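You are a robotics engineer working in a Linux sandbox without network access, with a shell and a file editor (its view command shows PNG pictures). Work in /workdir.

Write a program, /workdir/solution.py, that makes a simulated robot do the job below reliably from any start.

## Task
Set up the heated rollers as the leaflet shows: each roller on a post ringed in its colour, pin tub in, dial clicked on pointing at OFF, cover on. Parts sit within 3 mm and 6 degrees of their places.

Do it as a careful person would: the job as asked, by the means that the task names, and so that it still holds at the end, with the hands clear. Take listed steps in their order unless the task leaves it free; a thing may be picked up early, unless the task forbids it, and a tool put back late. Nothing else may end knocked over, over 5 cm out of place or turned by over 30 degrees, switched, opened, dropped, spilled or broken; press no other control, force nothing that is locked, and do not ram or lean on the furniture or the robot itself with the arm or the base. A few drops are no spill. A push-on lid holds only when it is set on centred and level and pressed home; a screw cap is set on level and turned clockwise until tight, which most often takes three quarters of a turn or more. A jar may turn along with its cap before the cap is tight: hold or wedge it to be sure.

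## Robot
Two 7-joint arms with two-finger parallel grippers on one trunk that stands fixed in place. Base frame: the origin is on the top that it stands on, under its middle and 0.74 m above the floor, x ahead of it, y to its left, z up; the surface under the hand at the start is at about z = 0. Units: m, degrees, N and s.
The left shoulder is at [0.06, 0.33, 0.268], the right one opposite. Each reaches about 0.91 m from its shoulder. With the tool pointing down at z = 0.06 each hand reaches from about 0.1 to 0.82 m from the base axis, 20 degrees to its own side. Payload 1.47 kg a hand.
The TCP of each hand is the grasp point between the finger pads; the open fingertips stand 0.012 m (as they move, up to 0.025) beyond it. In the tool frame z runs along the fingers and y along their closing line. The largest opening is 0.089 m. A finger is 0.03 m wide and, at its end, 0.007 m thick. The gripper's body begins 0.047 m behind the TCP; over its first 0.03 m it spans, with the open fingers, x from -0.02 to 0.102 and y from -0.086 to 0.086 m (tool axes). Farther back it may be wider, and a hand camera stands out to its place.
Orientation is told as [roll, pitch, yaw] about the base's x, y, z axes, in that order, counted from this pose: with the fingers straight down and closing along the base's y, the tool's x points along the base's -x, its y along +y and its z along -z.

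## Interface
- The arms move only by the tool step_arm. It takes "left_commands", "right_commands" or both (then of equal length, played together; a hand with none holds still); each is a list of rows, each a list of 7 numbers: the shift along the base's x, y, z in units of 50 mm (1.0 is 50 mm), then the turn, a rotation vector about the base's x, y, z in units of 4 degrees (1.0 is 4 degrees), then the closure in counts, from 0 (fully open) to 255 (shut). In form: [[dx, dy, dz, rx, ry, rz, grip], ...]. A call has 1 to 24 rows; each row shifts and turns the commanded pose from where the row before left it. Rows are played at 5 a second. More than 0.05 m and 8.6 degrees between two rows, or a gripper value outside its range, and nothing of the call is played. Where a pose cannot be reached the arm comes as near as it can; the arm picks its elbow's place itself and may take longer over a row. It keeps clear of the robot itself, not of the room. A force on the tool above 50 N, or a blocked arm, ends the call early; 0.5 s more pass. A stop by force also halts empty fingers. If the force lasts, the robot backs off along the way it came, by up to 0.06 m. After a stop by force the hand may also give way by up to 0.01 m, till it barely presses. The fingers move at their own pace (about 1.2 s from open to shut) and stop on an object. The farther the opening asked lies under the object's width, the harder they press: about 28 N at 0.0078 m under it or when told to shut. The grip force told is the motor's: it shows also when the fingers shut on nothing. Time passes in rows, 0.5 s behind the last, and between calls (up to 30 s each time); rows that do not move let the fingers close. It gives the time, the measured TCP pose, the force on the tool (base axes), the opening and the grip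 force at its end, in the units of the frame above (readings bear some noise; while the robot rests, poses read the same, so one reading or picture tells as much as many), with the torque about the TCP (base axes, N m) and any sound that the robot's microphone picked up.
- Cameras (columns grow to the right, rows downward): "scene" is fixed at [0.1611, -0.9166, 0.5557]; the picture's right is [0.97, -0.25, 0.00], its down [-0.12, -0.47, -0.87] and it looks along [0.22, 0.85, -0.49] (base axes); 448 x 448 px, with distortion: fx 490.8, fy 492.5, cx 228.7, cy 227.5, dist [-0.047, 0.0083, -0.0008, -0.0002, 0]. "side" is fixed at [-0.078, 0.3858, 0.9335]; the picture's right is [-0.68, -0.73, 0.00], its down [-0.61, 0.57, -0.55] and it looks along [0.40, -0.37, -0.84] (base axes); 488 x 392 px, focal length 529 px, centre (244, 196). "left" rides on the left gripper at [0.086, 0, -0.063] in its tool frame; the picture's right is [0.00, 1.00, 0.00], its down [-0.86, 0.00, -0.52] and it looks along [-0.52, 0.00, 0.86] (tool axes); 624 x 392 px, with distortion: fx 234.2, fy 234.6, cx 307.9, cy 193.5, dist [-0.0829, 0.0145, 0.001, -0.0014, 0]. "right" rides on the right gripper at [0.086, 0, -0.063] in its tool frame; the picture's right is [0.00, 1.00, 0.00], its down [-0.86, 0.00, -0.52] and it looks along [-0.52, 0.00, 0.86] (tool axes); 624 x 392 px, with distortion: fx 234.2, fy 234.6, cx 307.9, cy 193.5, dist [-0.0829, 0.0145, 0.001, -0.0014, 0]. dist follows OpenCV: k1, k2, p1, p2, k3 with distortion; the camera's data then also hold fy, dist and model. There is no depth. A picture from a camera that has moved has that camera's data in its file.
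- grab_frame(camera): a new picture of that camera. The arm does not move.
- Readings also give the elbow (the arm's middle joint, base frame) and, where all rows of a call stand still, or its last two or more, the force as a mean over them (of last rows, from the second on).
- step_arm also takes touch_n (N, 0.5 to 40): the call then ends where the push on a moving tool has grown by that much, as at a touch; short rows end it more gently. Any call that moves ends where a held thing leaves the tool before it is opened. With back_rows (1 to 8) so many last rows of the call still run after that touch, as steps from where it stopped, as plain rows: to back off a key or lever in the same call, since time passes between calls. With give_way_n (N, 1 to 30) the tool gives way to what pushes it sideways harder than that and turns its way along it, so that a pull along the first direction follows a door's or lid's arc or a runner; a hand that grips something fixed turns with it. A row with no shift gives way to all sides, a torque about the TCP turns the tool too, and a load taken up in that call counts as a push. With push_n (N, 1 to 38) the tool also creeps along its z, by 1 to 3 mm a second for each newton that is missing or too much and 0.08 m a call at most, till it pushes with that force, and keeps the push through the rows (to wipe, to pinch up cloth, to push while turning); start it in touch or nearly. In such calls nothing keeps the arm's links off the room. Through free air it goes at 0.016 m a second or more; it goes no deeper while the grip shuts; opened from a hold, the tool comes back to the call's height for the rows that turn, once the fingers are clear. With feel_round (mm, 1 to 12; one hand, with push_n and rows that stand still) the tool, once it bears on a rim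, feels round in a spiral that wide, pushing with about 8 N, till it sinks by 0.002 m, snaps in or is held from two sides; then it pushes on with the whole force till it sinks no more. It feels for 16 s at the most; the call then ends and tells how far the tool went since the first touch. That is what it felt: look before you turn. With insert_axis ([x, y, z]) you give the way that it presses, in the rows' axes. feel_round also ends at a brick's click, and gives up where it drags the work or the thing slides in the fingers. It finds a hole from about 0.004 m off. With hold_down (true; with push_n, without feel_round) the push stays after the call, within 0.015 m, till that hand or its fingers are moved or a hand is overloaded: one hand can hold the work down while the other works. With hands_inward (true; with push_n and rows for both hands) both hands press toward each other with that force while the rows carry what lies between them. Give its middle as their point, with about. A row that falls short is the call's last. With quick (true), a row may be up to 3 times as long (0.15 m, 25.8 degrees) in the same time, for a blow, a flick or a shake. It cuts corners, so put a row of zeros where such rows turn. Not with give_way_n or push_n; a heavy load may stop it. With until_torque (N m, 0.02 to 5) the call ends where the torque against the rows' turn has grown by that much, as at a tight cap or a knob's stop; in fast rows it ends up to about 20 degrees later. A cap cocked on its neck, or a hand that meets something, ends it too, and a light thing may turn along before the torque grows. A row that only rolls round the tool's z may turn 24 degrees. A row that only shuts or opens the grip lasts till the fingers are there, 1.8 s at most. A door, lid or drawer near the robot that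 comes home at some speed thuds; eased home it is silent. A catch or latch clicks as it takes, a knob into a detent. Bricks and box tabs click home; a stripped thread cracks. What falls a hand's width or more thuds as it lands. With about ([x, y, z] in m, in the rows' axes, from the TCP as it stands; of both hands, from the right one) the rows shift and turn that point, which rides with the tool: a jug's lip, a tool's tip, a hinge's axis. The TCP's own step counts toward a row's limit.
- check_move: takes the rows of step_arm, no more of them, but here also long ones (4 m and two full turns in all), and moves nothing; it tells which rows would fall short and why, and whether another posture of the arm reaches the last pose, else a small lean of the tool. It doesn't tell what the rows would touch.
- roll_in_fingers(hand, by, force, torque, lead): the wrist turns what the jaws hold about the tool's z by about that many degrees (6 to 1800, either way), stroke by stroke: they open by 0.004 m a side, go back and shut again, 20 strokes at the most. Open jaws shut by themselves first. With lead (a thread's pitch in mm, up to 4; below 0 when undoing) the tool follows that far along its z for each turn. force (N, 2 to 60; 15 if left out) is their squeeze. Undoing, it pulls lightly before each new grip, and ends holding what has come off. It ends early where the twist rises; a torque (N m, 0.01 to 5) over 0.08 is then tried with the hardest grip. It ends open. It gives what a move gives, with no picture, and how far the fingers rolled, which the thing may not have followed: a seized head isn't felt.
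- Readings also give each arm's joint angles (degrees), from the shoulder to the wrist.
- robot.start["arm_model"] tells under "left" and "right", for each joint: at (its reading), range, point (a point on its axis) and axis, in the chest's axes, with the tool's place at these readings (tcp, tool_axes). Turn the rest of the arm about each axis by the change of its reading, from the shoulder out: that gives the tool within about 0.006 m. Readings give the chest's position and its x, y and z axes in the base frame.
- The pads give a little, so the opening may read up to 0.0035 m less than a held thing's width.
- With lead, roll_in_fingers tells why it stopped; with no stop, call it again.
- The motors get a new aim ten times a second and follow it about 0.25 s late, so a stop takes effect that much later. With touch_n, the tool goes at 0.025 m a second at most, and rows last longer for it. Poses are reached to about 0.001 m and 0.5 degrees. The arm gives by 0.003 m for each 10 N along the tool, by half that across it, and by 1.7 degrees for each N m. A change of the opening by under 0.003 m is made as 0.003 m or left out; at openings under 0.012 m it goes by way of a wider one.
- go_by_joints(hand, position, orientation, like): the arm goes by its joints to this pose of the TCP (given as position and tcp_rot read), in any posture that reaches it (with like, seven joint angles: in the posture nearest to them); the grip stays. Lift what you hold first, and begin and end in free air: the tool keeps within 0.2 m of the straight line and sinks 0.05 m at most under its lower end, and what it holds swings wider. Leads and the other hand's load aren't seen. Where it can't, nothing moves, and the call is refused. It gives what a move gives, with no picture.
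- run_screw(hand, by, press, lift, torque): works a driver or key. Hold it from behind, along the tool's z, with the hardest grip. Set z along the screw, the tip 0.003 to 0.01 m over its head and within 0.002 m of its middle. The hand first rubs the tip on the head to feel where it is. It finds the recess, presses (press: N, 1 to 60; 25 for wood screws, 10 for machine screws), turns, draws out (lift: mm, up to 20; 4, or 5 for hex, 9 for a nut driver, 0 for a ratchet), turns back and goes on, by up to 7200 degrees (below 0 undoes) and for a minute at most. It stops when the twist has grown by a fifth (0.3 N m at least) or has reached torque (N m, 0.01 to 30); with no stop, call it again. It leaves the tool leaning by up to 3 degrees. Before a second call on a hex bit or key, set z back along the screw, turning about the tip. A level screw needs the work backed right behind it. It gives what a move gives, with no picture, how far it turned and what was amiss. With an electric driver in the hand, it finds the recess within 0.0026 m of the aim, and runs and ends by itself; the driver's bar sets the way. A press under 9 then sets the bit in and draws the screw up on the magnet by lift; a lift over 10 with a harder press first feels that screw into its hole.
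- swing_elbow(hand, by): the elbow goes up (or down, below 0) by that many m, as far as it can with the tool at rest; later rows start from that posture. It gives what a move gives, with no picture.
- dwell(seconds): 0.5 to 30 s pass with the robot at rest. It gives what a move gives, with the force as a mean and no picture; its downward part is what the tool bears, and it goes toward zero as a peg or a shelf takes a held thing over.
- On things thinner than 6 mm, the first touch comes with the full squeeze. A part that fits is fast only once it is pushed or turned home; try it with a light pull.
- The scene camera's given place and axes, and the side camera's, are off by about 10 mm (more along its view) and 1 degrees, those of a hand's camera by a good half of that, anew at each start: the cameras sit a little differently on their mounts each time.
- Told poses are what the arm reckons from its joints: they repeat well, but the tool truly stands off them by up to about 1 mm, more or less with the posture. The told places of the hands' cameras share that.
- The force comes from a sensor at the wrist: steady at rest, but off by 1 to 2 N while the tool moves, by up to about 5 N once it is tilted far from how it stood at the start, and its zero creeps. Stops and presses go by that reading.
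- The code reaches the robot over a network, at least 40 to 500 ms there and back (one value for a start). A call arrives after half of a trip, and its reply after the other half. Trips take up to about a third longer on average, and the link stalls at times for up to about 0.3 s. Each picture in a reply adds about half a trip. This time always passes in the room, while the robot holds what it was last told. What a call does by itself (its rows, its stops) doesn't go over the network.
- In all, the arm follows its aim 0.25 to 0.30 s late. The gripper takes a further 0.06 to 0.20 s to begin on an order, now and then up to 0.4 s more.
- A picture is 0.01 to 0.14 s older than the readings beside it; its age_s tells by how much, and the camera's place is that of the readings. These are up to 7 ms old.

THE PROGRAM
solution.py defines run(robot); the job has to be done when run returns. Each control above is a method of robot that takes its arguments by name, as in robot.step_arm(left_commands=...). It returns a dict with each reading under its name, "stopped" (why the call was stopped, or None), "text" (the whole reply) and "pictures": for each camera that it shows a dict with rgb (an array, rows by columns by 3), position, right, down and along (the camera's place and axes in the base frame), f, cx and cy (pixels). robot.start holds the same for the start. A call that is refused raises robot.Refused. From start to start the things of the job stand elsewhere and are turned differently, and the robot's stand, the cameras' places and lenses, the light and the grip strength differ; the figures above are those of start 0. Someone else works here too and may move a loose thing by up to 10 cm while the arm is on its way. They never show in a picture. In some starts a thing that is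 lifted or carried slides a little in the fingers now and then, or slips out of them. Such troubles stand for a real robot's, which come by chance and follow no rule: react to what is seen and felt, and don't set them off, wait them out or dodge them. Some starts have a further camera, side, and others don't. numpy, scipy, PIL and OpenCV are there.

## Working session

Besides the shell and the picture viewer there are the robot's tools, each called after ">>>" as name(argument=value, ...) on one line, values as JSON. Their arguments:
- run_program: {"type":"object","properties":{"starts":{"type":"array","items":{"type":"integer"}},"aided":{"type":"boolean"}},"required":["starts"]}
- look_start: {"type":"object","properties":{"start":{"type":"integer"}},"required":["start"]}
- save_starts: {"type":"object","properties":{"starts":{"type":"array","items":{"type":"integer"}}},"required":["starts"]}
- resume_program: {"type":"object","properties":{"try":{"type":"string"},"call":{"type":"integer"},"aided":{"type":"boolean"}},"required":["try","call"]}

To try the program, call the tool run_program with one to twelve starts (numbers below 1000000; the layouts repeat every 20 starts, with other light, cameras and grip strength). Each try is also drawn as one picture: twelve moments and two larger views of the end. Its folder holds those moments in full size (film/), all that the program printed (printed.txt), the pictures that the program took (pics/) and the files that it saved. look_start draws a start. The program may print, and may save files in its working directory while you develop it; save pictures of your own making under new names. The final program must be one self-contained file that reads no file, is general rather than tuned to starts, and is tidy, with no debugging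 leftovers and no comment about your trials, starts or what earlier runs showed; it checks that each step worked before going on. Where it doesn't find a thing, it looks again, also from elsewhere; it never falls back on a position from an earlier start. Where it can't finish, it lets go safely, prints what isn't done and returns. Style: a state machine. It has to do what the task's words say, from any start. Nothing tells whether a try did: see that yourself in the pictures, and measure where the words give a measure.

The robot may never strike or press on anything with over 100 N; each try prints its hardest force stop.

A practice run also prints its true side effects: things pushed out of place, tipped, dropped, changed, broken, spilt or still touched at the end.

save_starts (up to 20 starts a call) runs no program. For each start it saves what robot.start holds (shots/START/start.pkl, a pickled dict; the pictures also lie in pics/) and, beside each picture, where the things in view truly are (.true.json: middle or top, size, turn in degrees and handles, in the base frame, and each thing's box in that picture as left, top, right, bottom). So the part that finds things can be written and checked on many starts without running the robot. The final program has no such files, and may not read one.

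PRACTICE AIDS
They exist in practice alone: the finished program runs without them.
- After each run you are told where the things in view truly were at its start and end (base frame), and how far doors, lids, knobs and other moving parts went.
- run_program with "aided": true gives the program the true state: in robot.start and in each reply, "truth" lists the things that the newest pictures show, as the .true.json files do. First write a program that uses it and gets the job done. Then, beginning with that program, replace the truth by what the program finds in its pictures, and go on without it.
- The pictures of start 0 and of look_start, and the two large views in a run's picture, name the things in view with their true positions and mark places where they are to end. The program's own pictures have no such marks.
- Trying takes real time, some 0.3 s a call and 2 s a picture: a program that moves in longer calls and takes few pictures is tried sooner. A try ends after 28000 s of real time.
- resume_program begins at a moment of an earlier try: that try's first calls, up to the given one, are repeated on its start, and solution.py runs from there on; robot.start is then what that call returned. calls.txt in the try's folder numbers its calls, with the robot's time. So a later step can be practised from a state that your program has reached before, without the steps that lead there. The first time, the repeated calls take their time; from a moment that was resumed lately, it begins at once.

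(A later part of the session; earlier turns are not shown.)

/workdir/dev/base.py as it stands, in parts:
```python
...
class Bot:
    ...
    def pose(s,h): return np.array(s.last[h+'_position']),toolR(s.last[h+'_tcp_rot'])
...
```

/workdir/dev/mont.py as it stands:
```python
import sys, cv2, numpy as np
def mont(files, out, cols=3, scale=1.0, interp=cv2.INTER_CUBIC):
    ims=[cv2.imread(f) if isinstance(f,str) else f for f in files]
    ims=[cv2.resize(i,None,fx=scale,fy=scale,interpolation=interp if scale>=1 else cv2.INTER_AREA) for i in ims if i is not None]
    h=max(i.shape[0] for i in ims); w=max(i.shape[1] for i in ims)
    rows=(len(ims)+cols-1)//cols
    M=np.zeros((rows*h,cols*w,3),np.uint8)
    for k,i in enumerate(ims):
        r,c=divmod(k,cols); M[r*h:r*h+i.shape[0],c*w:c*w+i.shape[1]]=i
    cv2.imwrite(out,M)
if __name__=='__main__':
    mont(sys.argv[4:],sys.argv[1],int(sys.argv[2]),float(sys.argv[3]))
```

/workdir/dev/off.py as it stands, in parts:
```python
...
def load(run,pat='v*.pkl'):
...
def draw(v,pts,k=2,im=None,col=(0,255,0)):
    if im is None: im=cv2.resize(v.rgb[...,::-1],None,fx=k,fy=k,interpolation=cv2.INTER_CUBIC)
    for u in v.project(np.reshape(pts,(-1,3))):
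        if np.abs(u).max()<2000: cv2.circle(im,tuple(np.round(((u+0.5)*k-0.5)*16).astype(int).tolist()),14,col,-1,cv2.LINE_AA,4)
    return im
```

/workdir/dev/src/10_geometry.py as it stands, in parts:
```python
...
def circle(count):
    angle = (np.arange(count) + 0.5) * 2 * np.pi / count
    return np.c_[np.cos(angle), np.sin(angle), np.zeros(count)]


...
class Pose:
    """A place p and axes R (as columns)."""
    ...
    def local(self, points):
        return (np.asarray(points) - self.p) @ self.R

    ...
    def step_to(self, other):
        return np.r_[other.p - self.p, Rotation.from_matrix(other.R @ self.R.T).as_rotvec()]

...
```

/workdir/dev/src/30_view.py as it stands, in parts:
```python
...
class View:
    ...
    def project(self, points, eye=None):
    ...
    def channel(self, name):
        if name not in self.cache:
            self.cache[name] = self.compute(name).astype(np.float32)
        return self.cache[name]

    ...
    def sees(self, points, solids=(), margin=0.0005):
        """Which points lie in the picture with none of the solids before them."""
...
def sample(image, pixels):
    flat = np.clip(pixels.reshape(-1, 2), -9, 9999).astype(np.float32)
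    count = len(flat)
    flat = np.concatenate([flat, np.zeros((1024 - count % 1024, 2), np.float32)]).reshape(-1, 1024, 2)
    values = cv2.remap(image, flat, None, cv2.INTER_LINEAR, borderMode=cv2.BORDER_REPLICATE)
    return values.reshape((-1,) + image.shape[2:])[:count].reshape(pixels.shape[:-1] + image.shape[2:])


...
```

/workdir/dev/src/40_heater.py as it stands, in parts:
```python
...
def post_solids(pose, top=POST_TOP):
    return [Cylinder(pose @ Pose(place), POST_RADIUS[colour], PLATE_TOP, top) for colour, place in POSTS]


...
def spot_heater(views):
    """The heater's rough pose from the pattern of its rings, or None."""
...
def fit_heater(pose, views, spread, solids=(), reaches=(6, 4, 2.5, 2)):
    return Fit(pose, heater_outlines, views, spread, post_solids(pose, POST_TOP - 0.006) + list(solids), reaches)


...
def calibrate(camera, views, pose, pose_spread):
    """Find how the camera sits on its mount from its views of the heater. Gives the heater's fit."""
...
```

```bash
cd /workdir/dev; cat src/30_view.py src/40_heater.py
```

```text
# ---------------------------------------------------------------- pictures

HUES = {"pink": (336, 19, 0.24), "purple": (266, 24, 0.28), "teal": (181, 24, 0.26),
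        "yellow": (48, 9, 0.55), "wood": (29, 13, 0.25)}


def ramp(value, low, high):
    return np.clip((value - low) / (high - low), 0, 1)


def neutral_gain(pictures):
    """Channel gains that turn the pale parts of these pictures grey."""
    pixels = np.concatenate([picture["rgb"][::3, ::3].reshape(-1, 3) for picture in pictures]) / 255
    top = pixels.max(1)
    pale = pixels[(top > 0.5) & (top < 0.98) & (top - pixels.min(1) < 0.25 * top)]
    if len(pale) < 100:
        return np.ones(3)
    return 1 / np.median(pale / pale.mean(1, keepdims=True), axis=0)


class Camera:
    """What is learnt about one hand camera: its colour cast and how it truly sits on its mount."""

    def __init__(self, gain):
        self.gain = gain
        self.correction = np.zeros(6)
        self.calibrated = False


class View:
    """One picture of a hand camera. tool is the TCP's pose; solids are what may hide things in it."""

    def __init__(self, picture, camera, tool, opening, solids=()):
        self.camera, self.tool, self.opening, self.solids = camera, tool, opening, list(solids)
        self.rgb = picture["rgb"]
        axes = np.c_[picture["right"], picture["down"], picture["along"]]
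        self.told = Pose(picture["position"], Rotation.from_matrix(axes).as_matrix())
        self.focal = np.array([picture["f"], picture.get("fy", picture["f"])], float)
        self.centre = np.array([picture["cx"], picture["cy"]], float)
        self.dist = np.array(picture.get("dist", np.zeros(5)), float)
        self.size = np.array(self.rgb.shape[1::-1])
        self.cache = {}

    def eye(self, correction=None):
        correction = self.camera.correction if correction is None else correction
        return self.told @ Pose(correction[:3], turn(correction[3:]))

    def project(self, points, eye=None):
        q = (eye or self.eye()).local(points)
        depth = np.maximum(q[..., 2], 1e-3)
        x, y = q[..., 0] / depth, q[..., 1] / depth
        k1, k2, p1, p2, k3 = self.dist
        r = np.minimum(x * x + y * y, 4.0)
        bend = 1 + r * (k1 + r * (k2 + r * k3))
        return np.stack([x * bend + 2 * p1 * x * y + p2 * (r + 2 * x * x),
                         y * bend + p1 * (r + 2 * y * y) + 2 * p2 * x * y], -1) * self.focal + self.centre

    def on_level(self, pixels, z):
        """Where the pixels' lines of sight meet the height z."""
        matrix = np.array([[self.focal[0], 0, self.centre[0]], [0, self.focal[1], self.centre[1]], [0, 0, 1]])
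        plain = cv2.undistortPoints(np.array(pixels, float).reshape(-1, 1, 2), matrix, self.dist).reshape(-1, 2)
        eye = self.eye()
        rays = np.c_[plain, np.ones(len(plain))] @ eye.R.T
        return eye.p + rays * ((z - eye.p[2]) / np.minimum(rays[:, 2], -1e-3))[:, None]

    def channel(self, name):
        if name not in self.cache:
            self.cache[name] = self.compute(name).astype(np.float32)
        return self.cache[name]

    def compute(self, name):
        if name == "colour":
            return self.rgb / 255 * self.camera.gain
        if name == "hsv":
            return cv2.cvtColor(cv2.GaussianBlur(self.channel("colour"), (0, 0), 0.7), cv2.COLOR_RGB2HSV)
        hue, saturation, value = self.channel("hsv").transpose(2, 0, 1)
        if name == "white":
            return value * (1 - saturation)
        if name == "dark":
            return -0.5 * np.log(value + 0.06)
        if name == "grey":
            return ramp(saturation, 0.36, 0.26) * ramp(value, 0.1, 0.16)
        if name == "roller":
            return np.max([self.channel(colour) for colour in ("pink", "purple", "teal")], 0)
        middle, spread, least = HUES[name]
        off = np.abs((hue - middle + 180) % 360 - 180)
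        return (ramp(off, spread + 4, spread - 4) * ramp(saturation, least - 0.06, least + 0.06)
                * ramp(value, 0.05, 0.10))

    def free(self):
        """1 where the picture is not hidden by the hand itself or at its border."""
        key = ("free", self.camera.calibrated)
        if key not in self.cache:
            mask = np.ones(self.rgb.shape[:2], np.uint8)
            for solid in finger_solids(self.opening) + PALM_SOLIDS:
                pixels = np.clip(self.project(self.tool.at(solid.corners())), -2000, 2000)
                cv2.fillConvexPoly(mask, cv2.convexHull(np.round(pixels).astype(np.int32)), 0)
            width = 5 if self.camera.calibrated else 41
            mask = cv2.erode(mask, np.ones((width, width), np.uint8))
            mask[:3], mask[-3:], mask[:, :3], mask[:, -3:] = 0, 0, 0, 0
            self.cache[key] = mask.astype(np.float32)
        return self.cache[key]

    def sees(self, points, solids=(), margin=0.0005):
        """Which points lie in the picture with none of the solids before them."""
        seen = sample(self.free(), self.project(points)) > 0.99
        eye = self.eye().p
        for solid in list(solids) + self.solids:
            index = np.flatnonzero(seen)
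            seen[index] = ~crosses(solid, points[index], eye, margin)
        return seen


def crosses(solid, points, eye, margin):
    """Whether the lines from the points to the eye pass through the solid."""
    start, end = solid.pose.local(points), solid.pose.local(eye)
    along = end - start
    along[np.abs(along) < 1e-9] = 1e-9
    round_solid = isinstance(solid, Cylinder)
    half = (solid.half[[0, 0, 1]] if round_solid else solid.half) + margin
    first, second = (-half - start) / along, (half - start) / along
    enter, leave = np.minimum(first, second).max(1), np.maximum(first, second).min(1)
    if round_solid:
        a, b = (along[:, :2] ** 2).sum(1), (along[:, :2] * start[:, :2]).sum(1)
        root = np.sqrt(np.maximum(b * b - a * ((start[:, :2] ** 2).sum(1) - half[0] ** 2), 0))
        enter, leave = np.maximum(enter, (-b - root) / a), np.minimum(leave, (-b + root) / a)
    return np.maximum(enter, 0.002 / np.linalg.norm(along, axis=1)) < np.minimum(leave, 1)


def sample(image, pixels):
    flat = np.clip(pixels.reshape(-1, 2), -9, 9999).astype(np.float32)
    count = len(flat)
    flat = np.concatenate([flat, np.zeros((1024 - count % 1024, 2), np.float32)]).reshape(-1, 1024, 2)
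    values = cv2.remap(image, flat, None, cv2.INTER_LINEAR, borderMode=cv2.BORDER_REPLICATE)
    return values.reshape((-1,) + image.shape[2:])[:count].reshape(pixels.shape[:-1] + image.shape[2:])


class Outline:
    """Points on a thing's edge in its own frame, with the edge's direction, the way out of it,
    and the channel that is higher inside than outside."""

    def __init__(self, points, tangents, outward, channel):
        self.points, self.channel = points, channel
        self.tangents = np.broadcast_to(tangents, points.shape)
        self.outward = np.broadcast_to(outward, points.shape)


def disc_outline(centre, radius, channel, count=24):
    ring = circle(count)
    return Outline(centre + ring * radius, np.cross(UP, ring), ring, channel)


def line_outline(start, end, outward, channel, count):
    share = np.linspace(0.06, 0.94, count)[:, None]
    return Outline(start + share * (end - start), unit(end - start), np.array(outward, float), channel)


def cylinder_outlines(eye, radius, low, high, channel, ends=(True, True)):
    """The silhouette of a cylinder on the z axis as seen from eye."""
    ring = circle(28)
    facing = ring @ eye > radius
    outlines = []
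    for z, sign, wanted in ((low, -1, ends[0]), (high, 1, ends[1])):
        rim = ring[facing != (sign * (eye[2] - z) > 0)]
        if wanted and len(rim):
            outlines.append(Outline(rim * radius + UP * z, np.cross(UP, rim), rim + sign * UP, channel))
    distance = np.hypot(eye[0], eye[1])
    if distance > radius * 1.05:
        for sign in (-1, 1):
            side = turn(UP * sign * np.arccos(radius / distance)) @ unit([eye[0], eye[1], 0])
            count = int(np.clip((high - low) / 0.005, 3, 12))
            outlines.append(line_outline(side * radius + UP * low, side * radius + UP * high, side, channel, count))
    return outlines


def box_outlines(eye, low, high, channel, spacing=0.004):
    """The silhouette of an upright box as seen from eye."""
    bounds = np.array([low, high], float)
    outlines = []
    for i, j, k in ((0, 1, 2), (1, 2, 0), (2, 0, 1)):
        for side_i, side_j in grid((0, 1), (0, 1)):
            outward, start = np.zeros(3), bounds[0].copy()
            outward[[i, j]] = 2 * side_i - 1, 2 * side_j - 1
            start[[i, j]] = bounds[side_i, i], bounds[side_j, j]
            facing = (eye - start) * outward > 0
            if facing[i] != facing[j]:
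                end = start.copy()
                end[k] = bounds[1, k]
                outlines.append(line_outline(start, end, outward, channel, int((end[k] - start[k]) / spacing) + 1))
    return outlines


class Edges:
    """Where a view shows the edges that a thing at this pose should have, searched within reach pixels."""

    def __init__(self, view, pose, outlines, reach, solids=()):
        self.view = view
        points = np.concatenate([o.points for o in outlines] + [np.zeros((0, 3))])
        seen = view.sees(pose.at(points), solids) if len(points) else np.zeros(0, bool)
        self.expected = int(seen.sum())
        self.points, self.normals, self.targets = points[:0], np.zeros((0, 2)), np.zeros(0)
        if not self.expected:
            return
        points = points[seen]
        tangents = np.concatenate([o.tangents for o in outlines])[seen]
        outward = np.concatenate([o.outward for o in outlines])[seen]
        channels = np.concatenate([[o.channel] * len(o.points) for o in outlines])[seen]
        pixels, ahead, beyond = view.project(pose.at([points, points + 1e-4 * tangents, points + 1e-4 * outward]))
        normals = unit((ahead - pixels)[:, ::-1] * (1, -1))
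        normals *= np.where(((beyond - pixels) * normals).sum(1) < 0, -1, 1)[:, None]

        offsets = np.arange(-reach - 1.5, reach + 1.51, 0.5)
        lines = pixels[:, None] + offsets[:, None] * normals[:, None]
        profiles = np.zeros(lines.shape[:2])
        for name in np.unique(channels):
            profiles[channels == name] = sample(view.channel(name), lines[channels == name])
        offsets = offsets[3:-3]
        drop = profiles[:, :-6] + profiles[:, 1:-5] - profiles[:, 5:-1] - profiles[:, 6:]
        best = np.argmax(drop * (1 - 0.4 * (offsets / reach) ** 2), 1)
        strength = drop[np.arange(len(best)), best] / 2
        least = np.where(np.isin(channels, list(HUES)), 0.35, 0.07)

        # The colour's change across the edge, summed up, places it to a fraction of a pixel.
        found = offsets[best]
        for _ in range(2):
            across = found[:, None] + np.arange(-2.25, 2.26, 0.5)
            colours = sample(view.channel("colour"), pixels[:, None] + across[..., None] * normals[:, None])
            outside = colours[:, -2:].mean(1, keepdims=True)
            change = colours[:, :2].mean(1, keepdims=True) - outside
            share = ((colours - outside) * change).sum(2) / ((change ** 2).sum(2) + 1e-6)
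            found = found + np.clip(0.5 * share.sum(1) - 2.5, -1, 1)
        good = (strength > least) & (sample(view.free(), pixels + (found[:, None] + 1) * normals) > 0.99)
        self.points, self.normals = points[good], normals[good]
        self.targets = ((pixels * normals).sum(1) + found)[good]

    def misfit(self, pose, eye=None):
        return (self.view.project(pose.at(self.points), eye) * self.normals).sum(1) - self.targets


class Fit:
    """A pose drawn onto the edges of several views. support is the share of its outline that they show."""

    def __init__(self, pose, outlines, views, spread, solids=(), reaches=(6, 4, 2.5, 2), rule=None):
        start, spread = pose, np.array(spread, float)

        def prior(step):
            moved = pose.nudged(step)
            return np.r_[start.step_to(moved) / spread, rule(moved) if rule else ()]

        for reach in reaches:
            edges = [Edges(view, pose, outlines(pose.local(view.eye().p)), reach, solids) for view in views]
            step = solve_robust(lambda x: np.concatenate([e.misfit(pose.nudged(x)) for e in edges]),
                                np.zeros(6), prior, 0.6 * reach, 3)
            pose = pose.nudged(step)
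        self.pose = pose
        self.hits = np.array([(np.abs(e.misfit(pose)) < 1.2).sum() for e in edges])
        self.expected = np.array([e.expected for e in edges])
        self.support = self.hits.sum() / max(self.expected.sum(), 12)


# ---------------------------------------------------------------- the heater

TABLE_LOW, TABLE_HIGH = np.array([0.03, -0.78]), np.array([0.72, 0.78])
BOARD_TOP = 0.008

# The heater's frame lies on the table under its middle: x toward the controls, y toward the pink row.
BODY_HALF, BODY_TOP = np.array([0.1675, 0.1025]), 0.042
PLATE_MIDDLE, PLATE_HALF, PLATE_TOP = np.array([-0.0425, 0, 0]), np.array([0.115, 0.090]), 0.050
POST_TOP, POST_CHAMFER = 0.102, 0.0025
POST_RADIUS = {"pink": 0.012, "purple": 0.009, "teal": 0.006}
RING_RADIUS = {"pink": 0.022, "purple": 0.019, "teal": 0.0155}
POSTS = ([("pink", PLATE_MIDDLE + (0.070 * k, 0.056, 0)) for k in (-1, 0, 1)]
         + [("purple", PLATE_MIDDLE + (0.056 * k, -0.002, 0)) for k in (-1.5, -0.5, 0.5, 1.5)]
         + [("teal", PLATE_MIDDLE + (0.056 * k, -0.058, 0)) for k in (-1.5, -0.5, 0.5, 1.5)])
WELL, WELL_RADIUS, WELL_TOP = np.array([0.1225, 0.050, 0]), 0.029, 0.054
SPINDLE, SPINDLE_TOP = np.array([0.1225, -0.050, 0]), 0.054
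OFF_DIRECTION = Y_AXIS


def heater_solids(pose):
    solids = [Box(pose, np.r_[-BODY_HALF, 0], np.r_[BODY_HALF, BODY_TOP]),
              Box(pose @ Pose(PLATE_MIDDLE), np.r_[-PLATE_HALF, BODY_TOP], np.r_[PLATE_HALF, PLATE_TOP]),
              Cylinder(pose @ Pose(WELL), WELL_RADIUS, BODY_TOP, WELL_TOP),
              Cylinder(pose @ Pose(SPINDLE), 0.003, BODY_TOP, SPINDLE_TOP)]
    return solids + post_solids(pose)


def post_solids(pose, top=POST_TOP):
    return [Cylinder(pose @ Pose(place), POST_RADIUS[colour], PLATE_TOP, top) for colour, place in POSTS]


def heater_outlines(eye):
    outlines = []
    for colour, place in POSTS:
        outlines.append(disc_outline(place + UP * PLATE_TOP, RING_RADIUS[colour], colour))
        tip = disc_outline(place + UP * (POST_TOP - POST_CHAMFER), POST_RADIUS[colour], "white", 16)
        far = tip.outward @ (eye - place) < 0
        outlines.append(Outline(tip.points[far], tip.tangents[far], tip.outward[far], "white"))
    for i, sign in grid((0, 1), (-1, 1)):
        outward, half = np.eye(3)[i] * sign, np.eye(3)[1 - i] * PLATE_HALF[1 - i]
        middle = PLATE_MIDDLE + outward * PLATE_HALF[i]
        middle = middle + UP * (BODY_TOP if (eye - middle) @ outward > 0 else PLATE_TOP - 0.001)
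        outlines.append(line_outline(middle - half, middle + half, outward, "dark", 24))
    return outlines


class Chart:
    """A grid over the table on which views are laid out at some height."""

    def __init__(self, cell, low=TABLE_LOW, high=TABLE_HIGH):
        self.cell, self.low = cell, np.array(low, float)
        axes = [np.arange(a, b, cell) for a, b in zip(low, high)]
        self.shape = tuple(len(axis) for axis in axes)
        self.xy = grid(*axes)

    def lay(self, views, z, value, solids=()):
        """value(view) at each cell for each view; NaN where the view doesn't show the cell."""
        points = np.c_[self.xy, np.full(len(self.xy), z)]
        layers = [np.where(view.sees(points, solids), sample(value(view), view.project(points)), np.nan)
                  for view in views]
        return np.array(layers, np.float32).reshape((-1,) + self.shape)

    def mean(self, views, z, value, unseen=0.0, solids=()):
        layers = self.lay(views, z, value, solids)
        count = np.isfinite(layers).sum(0)
        return np.where(count > 0, np.nansum(layers, 0) / np.maximum(count, 1), unseen).astype(np.float32)

    def read(self, chart, points):
        return sample(chart, ((points[..., :2] - self.low) / self.cell)[..., ::-1])

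    def match(self, terms, yaws):
        """The best flat pose for a pattern: terms are (chart, points in the thing's frame, weight)."""
        best = (-np.inf, None)
        for yaw in yaws:
            score = np.zeros(self.shape, np.float32)
            for chart, points, weight in terms:
                cells = np.round(np.atleast_2d(points) @ turn(UP * yaw).T / self.cell).astype(int)[:, :2]
                half = np.abs(cells).max()
                kernel = np.zeros((2 * half + 1, 2 * half + 1), np.float32)
                np.add.at(kernel, tuple((cells + half).T), weight / len(cells))
                score += cv2.filter2D(chart, -1, kernel, borderType=cv2.BORDER_CONSTANT)
            if score.max() > best[0]:
                best = (float(score.max()), Pose.flat(*self.xy[score.argmax()], yaw))
        return best


def spot_heater(views):
    """The heater's rough pose from the pattern of its rings, or None."""
    chart = Chart(0.004)
    terms = []
    for colour, radius in RING_RADIUS.items():
        seen = chart.mean(views, PLATE_TOP, lambda view: view.channel(colour))
        rings = [place + circle(8) * radius * 0.7 for other, place in POSTS if other == colour]
        terms.append((cv2.GaussianBlur(seen, (0, 0), 0.8), np.concatenate(rings), 1 / 3))
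    score, pose = chart.match(terms, np.radians(np.arange(0, 360, 3)))
    return pose if score > 0.3 else None


def fit_heater(pose, views, spread, solids=(), reaches=(6, 4, 2.5, 2)):
    return Fit(pose, heater_outlines, views, spread, post_solids(pose, POST_TOP - 0.006) + list(solids), reaches)


def fingertip_outlines(opening):
    """The edges of the finger pads that stand out against what lies below, in the tool frame."""
    y, tip = opening / 2, tip_reach(opening)
    outlines = []
    for sign in (-1, 1):
        flip = np.array([1, sign, 1])
        for start, end, outward in (((0.011, y, tip), (-0.011, y, tip), (0, -1, 0)),
                                    ((-PAD_HALF, y, tip - 0.005), (-PAD_HALF, y, tip - 0.035), (0, -1, 0))):
            outlines.append(line_outline(flip * start, flip * end, flip * outward, "dark", 10))
    return outlines


PAD_HALF = 0.016


def calibrate(camera, views, pose, pose_spread):
    """Find how the camera sits on its mount from its views of the heater. Gives the heater's fit."""
    spread = np.r_[pose_spread, [0.006] * 3, [0.012] * 3] / 6
    state = np.r_[np.zeros(6), camera.correction]
    posts = post_solids(pose, POST_TOP - 0.006)
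    for reach in (14, 10, 7, 4, 2.5, 2):
        now = pose.nudged(state[:6])
        camera.correction = state[6:]
        edges = [Edges(view, now, heater_outlines(now.local(view.eye().p)), reach, posts) for view in views]
        state = solve_robust(
            lambda x: np.concatenate([e.misfit(pose.nudged(x[:6]), e.view.eye(x[6:])) for e in edges]),
            state, lambda x: x / spread, 0.6 * reach)
        posts = post_solids(pose.nudged(state[:6]), POST_TOP - 0.006)
    camera.correction, camera.calibrated = state[6:], True
    return fit_heater(pose.nudged(state[:6]), views, [1e-4] * 6, reaches=(2,))
```

View /workdir/start0/pics/000_scene.png

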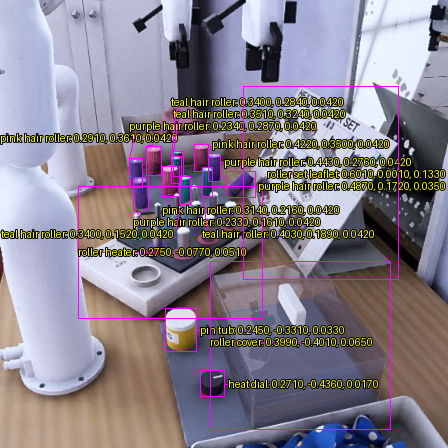

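```bash
cd /workdir; ls runs/002_start0 runs/003_start0 | head -80; python3 dev/mont.py view/a.png 2 1.4 runs/002_start0/v0[3-6].png; python3 dev/mont.py view/b.png 4 0.75 runs/004_start0/v*.png; cat dev/t1.py; python3 -c "
import json
for t in json.load(open('shots/0/pics/000_scene.true.json'))['things'][:20]: print(t)
print(json.load(open('shots/0/pics/000_scene.true.json')).keys())"
```

```text
runs/002_start0:
calls.txt
film
film.png
pics
printed.txt
solution.py
v01.pkl
v01.png
v02.pkl
v02.png
v03.pkl
v03.png
v04.pkl
v04.png
v05.pkl
v05.png
v06.pkl
v06.png
v07.pkl
v07.png
v08.pkl
v08.png
v09.pkl
v09.png
v10.pkl
v10.png
v11.pkl
v11.png

runs/003_start0:
calls.txt
film
film.png
pics
printed.txt
solution.py
v01.pkl
v01.png
v02.pkl
v02.png
v03.pkl
v03.png
v04.pkl
v04.png
v05.pkl
v05.png
v06.pkl
v06.png
v07.pkl
v07.png
v08.pkl
v08.png
v09.pkl
v09.png
v10.pkl
v10.png
v11.pkl
v11.png
from off import *
ims=[]
for run,s in(('004_start0',0),('004_start2',2),('004_start5',5),('004_start14',14)):
    V=load('/workdir/runs/'+run)
    H=[t for t in truth(s) if t['name']=='roller heater'][0]
    for W in (V[:5],V[10:15]):
        t=time.time(); p=spot_heater(W[:1]); t1=time.time()
        f=calibrate(W[0].camera,W,p,[0.03,0.03,0.0003,0.001,0.001,0.2])
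        print(s,W[0].side,(p.p[:2]-H['centre'][:2])*1000,(f.pose.p-[*H['centre'][:2],0])*1000,'%.2f'%(np.degrees(np.arctan2(f.pose.R[1,0],f.pose.R[0,0]))-H['yaw']),'sup %.2f'%f.support,W[0].camera.correction*[1e3,1e3,1e3,57,57,57],'%.1f %.1f'%(t1-t,time.time()-t1))
        v=W[1]
        pts=np.concatenate([o.points for o in fingertip_outlines(v.opening)]+[b.corners() for b in finger_solids(v.opening)[0:2]+finger_solids(v.opening)[6:8]])
        im=draw(v,v.tool.at(pts),3); im=np.clip(im.astype(float)*1.5,0,255).astype(np.uint8)
        ims.append(np.hstack([im[700:1100,420:760],im[700:1100,1130:1470]]))
mont(ims[:6],'../view/a.png',3,0.95)
{'name': 'roller heater', 'centre': [0.275, -0.077, 0.051], 'size': [0.335, 0.205, 0.102], 'yaw': -144.0, 'tilt': 0, 'foot_top_z': [0.0, 0.102], 'box': [78, 186, 262, 318]}
{'name': 'pink hair roller', 'centre': [0.422, 0.35, 0.042], 'size': [0.038, 0.038, 0.068], 'yaw': -90.0, 'tilt': 0, 'foot_top_z': [0.008, 0.076], 'box': [194, 144, 208, 171]}
{'name': 'pink hair roller', 'centre': [0.314, 0.216, 0.042], 'size': [0.038, 0.038, 0.068], 'yaw': 170.0, 'tilt': 0, 'foot_top_z': [0.008, 0.076], 'box': [162, 166, 179, 196]}
{'name': 'pink hair roller', 'centre': [0.291, 0.361, 0.042], 'size': [0.038, 0.038, 0.068], 'yaw': 159.0, 'tilt': 0, 'foot_top_z': [0.008, 0.076], 'box': [146, 146, 161, 175]}
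{'name': 'purple hair roller', 'centre': [0.443, 0.276, 0.042], 'size': [0.032, 0.032, 0.068], 'yaw': 28.0, 'tilt': 0, 'foot_top_z': [0.008, 0.076], 'box': [208, 153, 220, 181]}
{'name': 'purple hair roller', 'centre': [0.487, 0.172, 0.035], 'size': [0.032, 0.032, 0.068], 'yaw': 5.0, 'tilt': 48, 'foot_top_z': [-0.001, 0.07], 'box': [226, 171, 255, 197]}
{'name': 'purple hair roller', 'centre': [0.234, 0.287, 0.042], 'size': [0.032, 0.032, 0.068], 'yaw': -10.0, 'tilt': 0, 'foot_top_z': [0.008, 0.076], 'box': [129, 158, 142, 187]}
{'name': 'purple hair roller', 'centre': [0.233, 0.161, 0.042], 'size': [0.032, 0.032, 0.068], 'yaw': 18.0, 'tilt': 0, 'foot_top_z': [0.008, 0.076], 'box': [133, 177, 148, 209]}
{'name': 'teal hair roller', 'centre': [0.403, 0.189, 0.042], 'size': [0.025, 0.025, 0.068], 'yaw': -146.0, 'tilt': 0, 'foot_top_z': [0.008, 0.076], 'box': [202, 167, 212, 196]}
{'name': 'teal hair roller', 'centre': [0.351, 0.324, 0.042], 'size': [0.025, 0.025, 0.068], 'yaw': -173.0, 'tilt': 0, 'foot_top_z': [0.008, 0.076], 'box': [173, 151, 183, 176]}
{'name': 'teal hair roller', 'centre': [0.34, 0.152, 0.042], 'size': [0.025, 0.025, 0.068], 'yaw': -90.0, 'tilt': 0, 'foot_top_z': [0.008, 0.076], 'box': [180, 176, 190, 204]}
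{'name': 'teal hair roller', 'centre': [0.34, 0.284, 0.042], 'size': [0.025, 0.025, 0.068], 'yaw': -90.0, 'tilt': 0, 'foot_top_z': [0.008, 0.076], 'box': [171, 156, 181, 183]}
{'name': 'pin tub', 'centre': [0.245, -0.331, 0.033], 'size': [0.048, 0.048, 0.05], 'yaw': -90.0, 'tilt': 0, 'foot_top_z': [0.008, 0.058], 'box': [165, 308, 196, 351]}
{'name': 'roller cover', 'centre': [0.399, -0.401, 0.065], 'size': [0.24, 0.19, 0.113], 'yaw': -90.0, 'tilt': 0, 'foot_top_z': [0.008, 0.121], 'box': [210, 261, 390, 429]}
{'name': 'heat dial', 'centre': [0.271, -0.436, 0.017], 'size': [0.034, 0.033, 0.018], 'yaw': -87.0, 'tilt': 0, 'foot_top_z': [0.008, 0.026], 'box': [200, 370, 224, 396]}
{'name': 'roller set leaflet', 'centre': [0.601, 0.001, 0.133], 'size': [0.42, 0.193, 0.265], 'yaw': -88.0, 'tilt': 0, 'foot_top_z': [0.0, 0.265], 'box': [243, 86, 398, 279]}
dict_keys(['time_s', 'things'])
```

View /workdir/view/a.png

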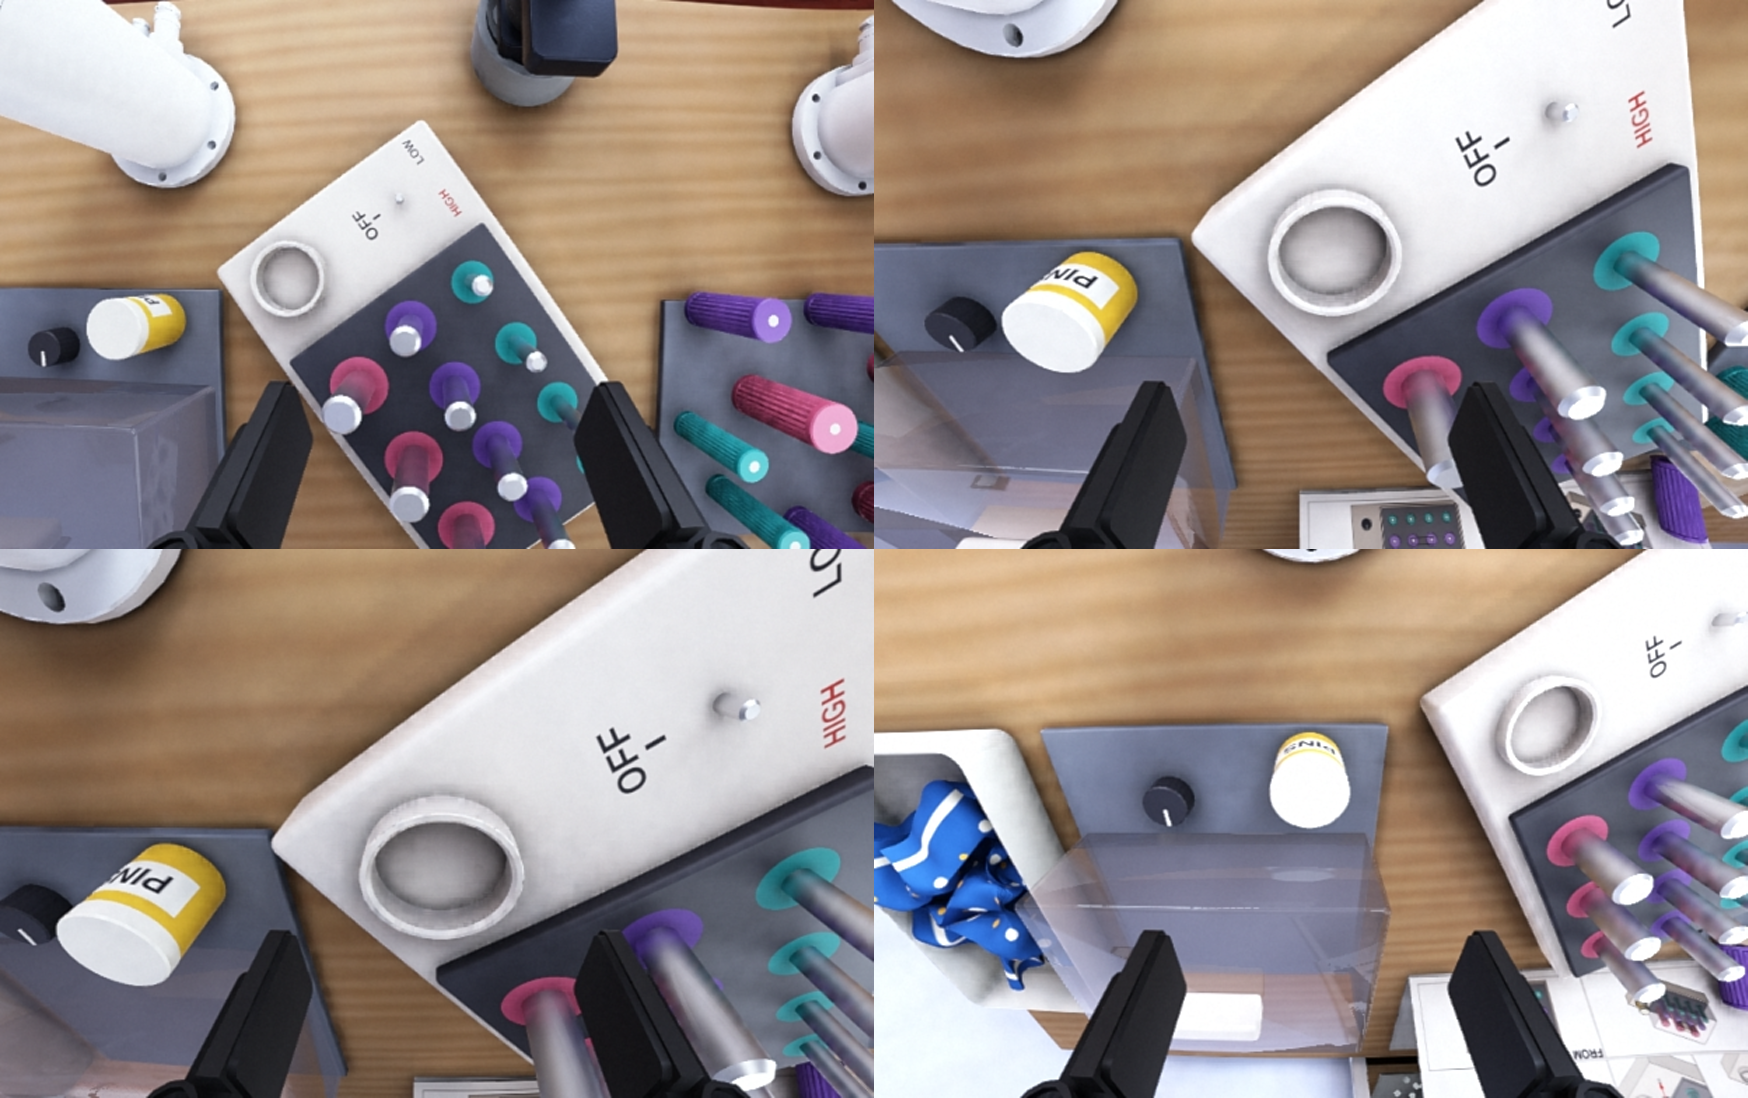

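View /workdir/view/b.png

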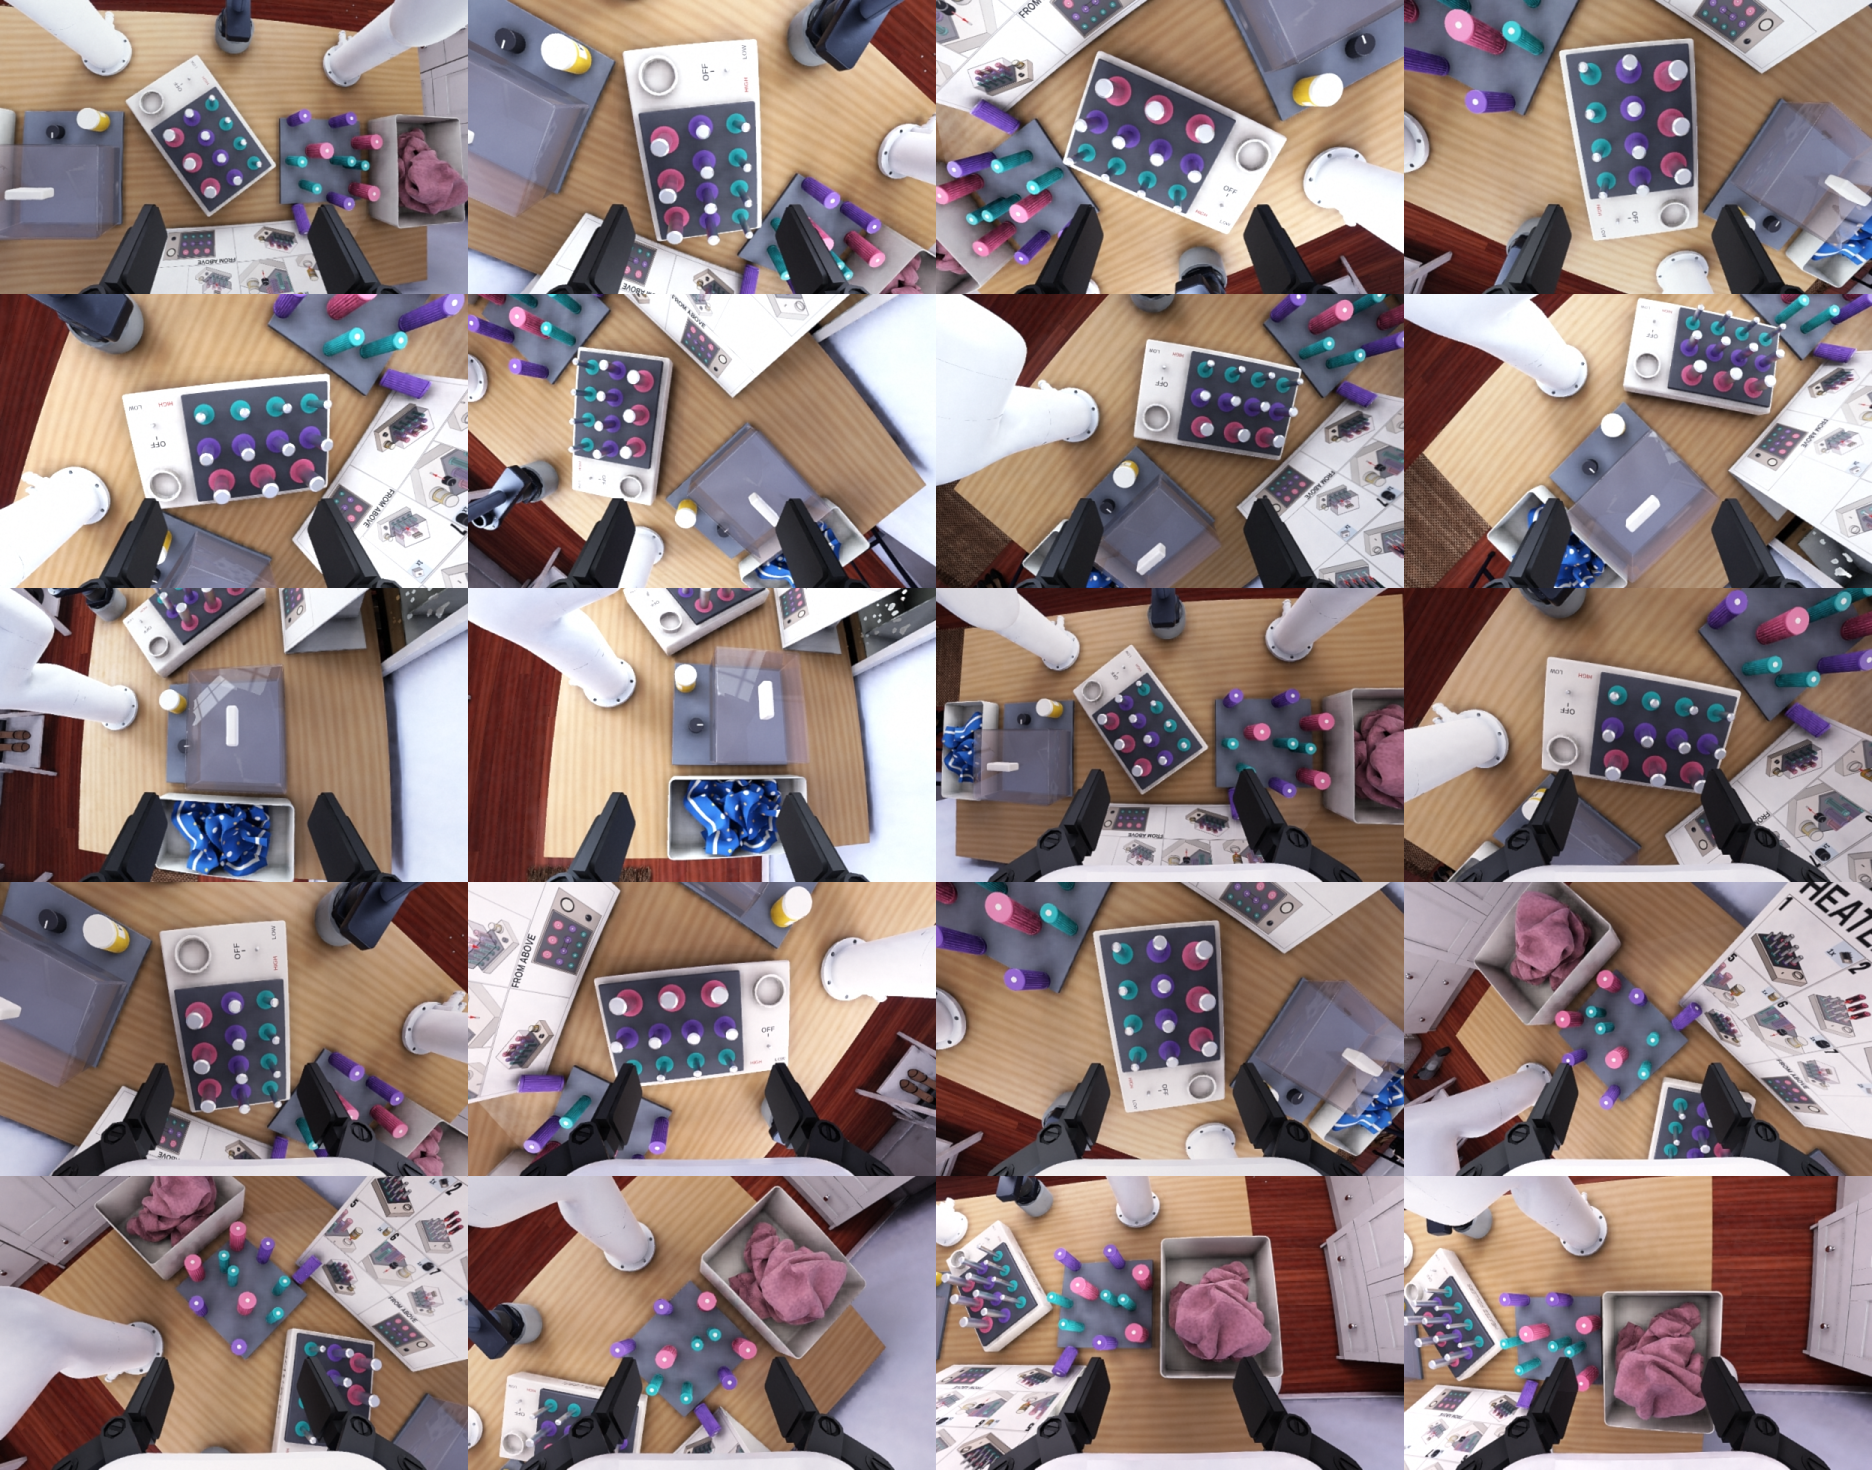

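```bash
cd /workdir/dev; cat >> off.py <<'EOF'
def calibrated(run,start):
    """survey run -> views with calibrated cameras, heater pose"""
    V=load('/workdir/runs/'+run); f=f'/workdir/dev/cal2_{run}.pkl'
    if os.path.exists(f): c=pickle.load(open(f,'rb'))
    else:
        c={}
        for W in (V[:5],V[10:15]):
            fit=calibrate(W[0].camera,W,spot_heater(W[:1]),[0.03,0.03,0.0003,0.001,0.001,0.2])
            c[W[0].side]=(W[0].camera.correction,fit.pose.p,fit.pose.R)
        pickle.dump(c,open(f,'wb'))
    for v in V: v.camera.correction=c[v.side][0]; v.camera.calibrated=True
    return V,{k:Pose(*x[1:]) for k,x in c.items()},c
def rect(v,frame,lo,hi,z,px=0.0002):
    xs=np.arange(lo[0],hi[0],px); ys=np.arange(hi[1],lo[1],-px)
    X,Y=np.meshgrid(xs,ys); P=frame.at(np.stack([X,Y,np.full_like(X,z)],-1))
    u=v.project(P).astype(np.float32)
    return cv2.remap(v.rgb[...,::-1].copy(),u,None,cv2.INTER_CUBIC)
EOF
cat > t2.py <<'EOF'
from off import *
V,H,c=calibrated('004_start0',0)
W=load('/workdir/runs/002_start0')+load('/workdir/runs/003_start0')
for v in W: v.camera.correction=c[v.side][0]; v.camera.calibrated=True
use=[W[2],W[3],W[4],W[5],W[11+9],W[11+10],V[1],V[2],V[3],V[4]]
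for v in use:
    f=fit_heater(H[v.side],[v],[0.001,0.001,0.001,0.002,0.002,0.005]); v.H=f.pose
    print(v.side,f.support,H[v.side].step_to(f.pose)*[1e3,1e3,1e3,57,57,57], v.H.local(v.eye().p))
pickle.dump([(v.H.p,v.H.R) for v in use],open('h.pkl','wb'))
ims=[]
for v in use[:8]:
    im=rect(v,v.H,(0.08,-0.1),(0.17,0.1),0.042,0.0003)
    for x in np.arange(0.09,0.17,0.01):
        for y in np.arange(-0.09,0.1,0.01): cv2.circle(im,(int(round((x-0.08)/0.0003)),int(round((0.1-y)/0.0003))),1 if abs(y*20-round(y*20))>0.01 else 2,(0,0,255),-1)
    ims.append(im)
mont(ims[:6],'../view/a.png',6,1)
EOF
python3 t2.py
```

```text
right 0.9642857142857143 [-0.3437  0.0899  0.2408 -0.0197  0.0142 -0.0015] [ 0.0669 -0.0404  0.2908]
right 0.8237704918032787 [ 0.103   0.3063  0.564   0.0635 -0.0224  0.0382] [0.1837 0.0226 0.1732]
right 0.9323308270676691 [-0.1884  0.8547  0.6971  0.1673 -0.0154  0.0403] [0.1854 0.0097 0.1377]
right 0.8810572687224669 [-0.1289 -1.3166  1.4665 -0.0039 -0.0254  0.0506] [0.2431 0.138  0.2306]
left 0.9772727272727273 [ 0.5479 -0.7981 -0.3855  0.0265  0.1008 -0.062 ] [ 0.083  -0.0766  0.2615]
left 0.8802816901408451 [ 0.8914 -0.9397 -0.4772  0.0756  0.1462 -0.0304] [ 0.0831 -0.0772  0.1843]
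right 0.9922680412371134 [-0.0323 -0.0462 -0.11   -0.0495  0.0482  0.0287] [0.0771 0.013  0.3211]
right 0.9370277078085643 [-0.1972  0.0308  0.2198 -0.0474 -0.0062 -0.0052] [-0.0183  0.0739  0.3222]
right 0.9597989949748744 [ 0.2251  0.0333  0.1034 -0.0198 -0.0792  0.0215] [-0.077  -0.0141  0.3214]
right 0.9770408163265306 [ 0.0438 -0.0344  0.1911 -0.0037 -0.0344 -0.0224] [ 0.014  -0.0775  0.3216]
```

View /workdir/view/a.png

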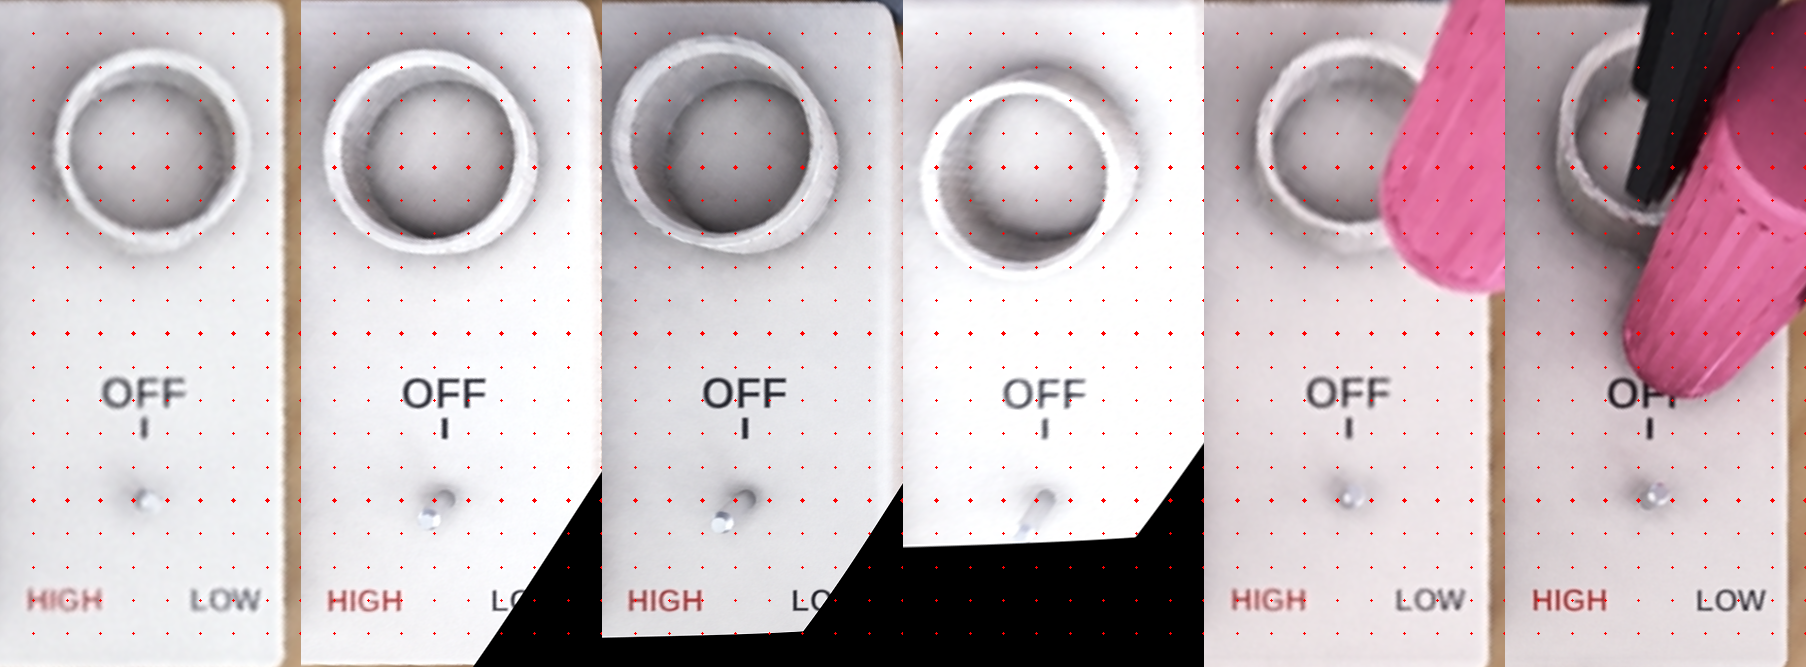

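```bash
cd /workdir/dev; cat >> t2.py <<'EOF'
from scipy.optimize import minimize
ring=circle(90)
def score(x,inner):
    s=0
    for v in use[:5]+use[6:]:
        P=lambda r:v.H.at(np.array([x[0],x[1],x[2]])+ring*r)
        ok=v.sees(P(x[3]),post_solids(v.H))
        a=sample(v.channel('white'),v.project(P(x[3]-0.0006))); b=sample(v.channel('white'),v.project(P(x[3]+0.0006)))
        s+=((b-a)*ok).sum()*(1 if inner else -1)
    return -s
for inner,r in((1,0.0245),(0,0.028)):
    res=minimize(lambda x:score(x/1000,inner),[123,52,54,r*1000],method='Nelder-Mead',options=dict(initial_simplex=np.array([123,52,54,r*1000])+np.r_[np.zeros((1,4)),np.eye(4)*0.5])); print(inner,res.x,res.fun)
    if inner: c=res.x/1000
ims=[]
for v in use[1:3]+use[4:5]:
    pts=np.r_[c[:3]+ring[::3]*c[3],c[:3]+ring[::3]*res.x[3]/1000,[c[0],c[1],0.042]+ring[::3]*c[3],[0.123,-0.05,0.052]+ring[::12]*0.003]
    u=v.project(v.H.at(pts)); im=draw(v,v.H.at(pts),4); lo=np.maximum(0,(u.min(0)-15)*4).astype(int); hi=((u.max(0)+15)*4).astype(int)
    ims.append(im[lo[1]:hi[1],lo[0]:hi[0]])
mont(ims[:2],'../view/a.png',2,0.8)
EOF
python3 t2.py | tail -2
```

```text
1 [123.1454  51.7478  52.5227  23.9581] -121.85139465332031
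0 [123.1949  51.6491  53.7209  27.9841] -64.62872314453125
```

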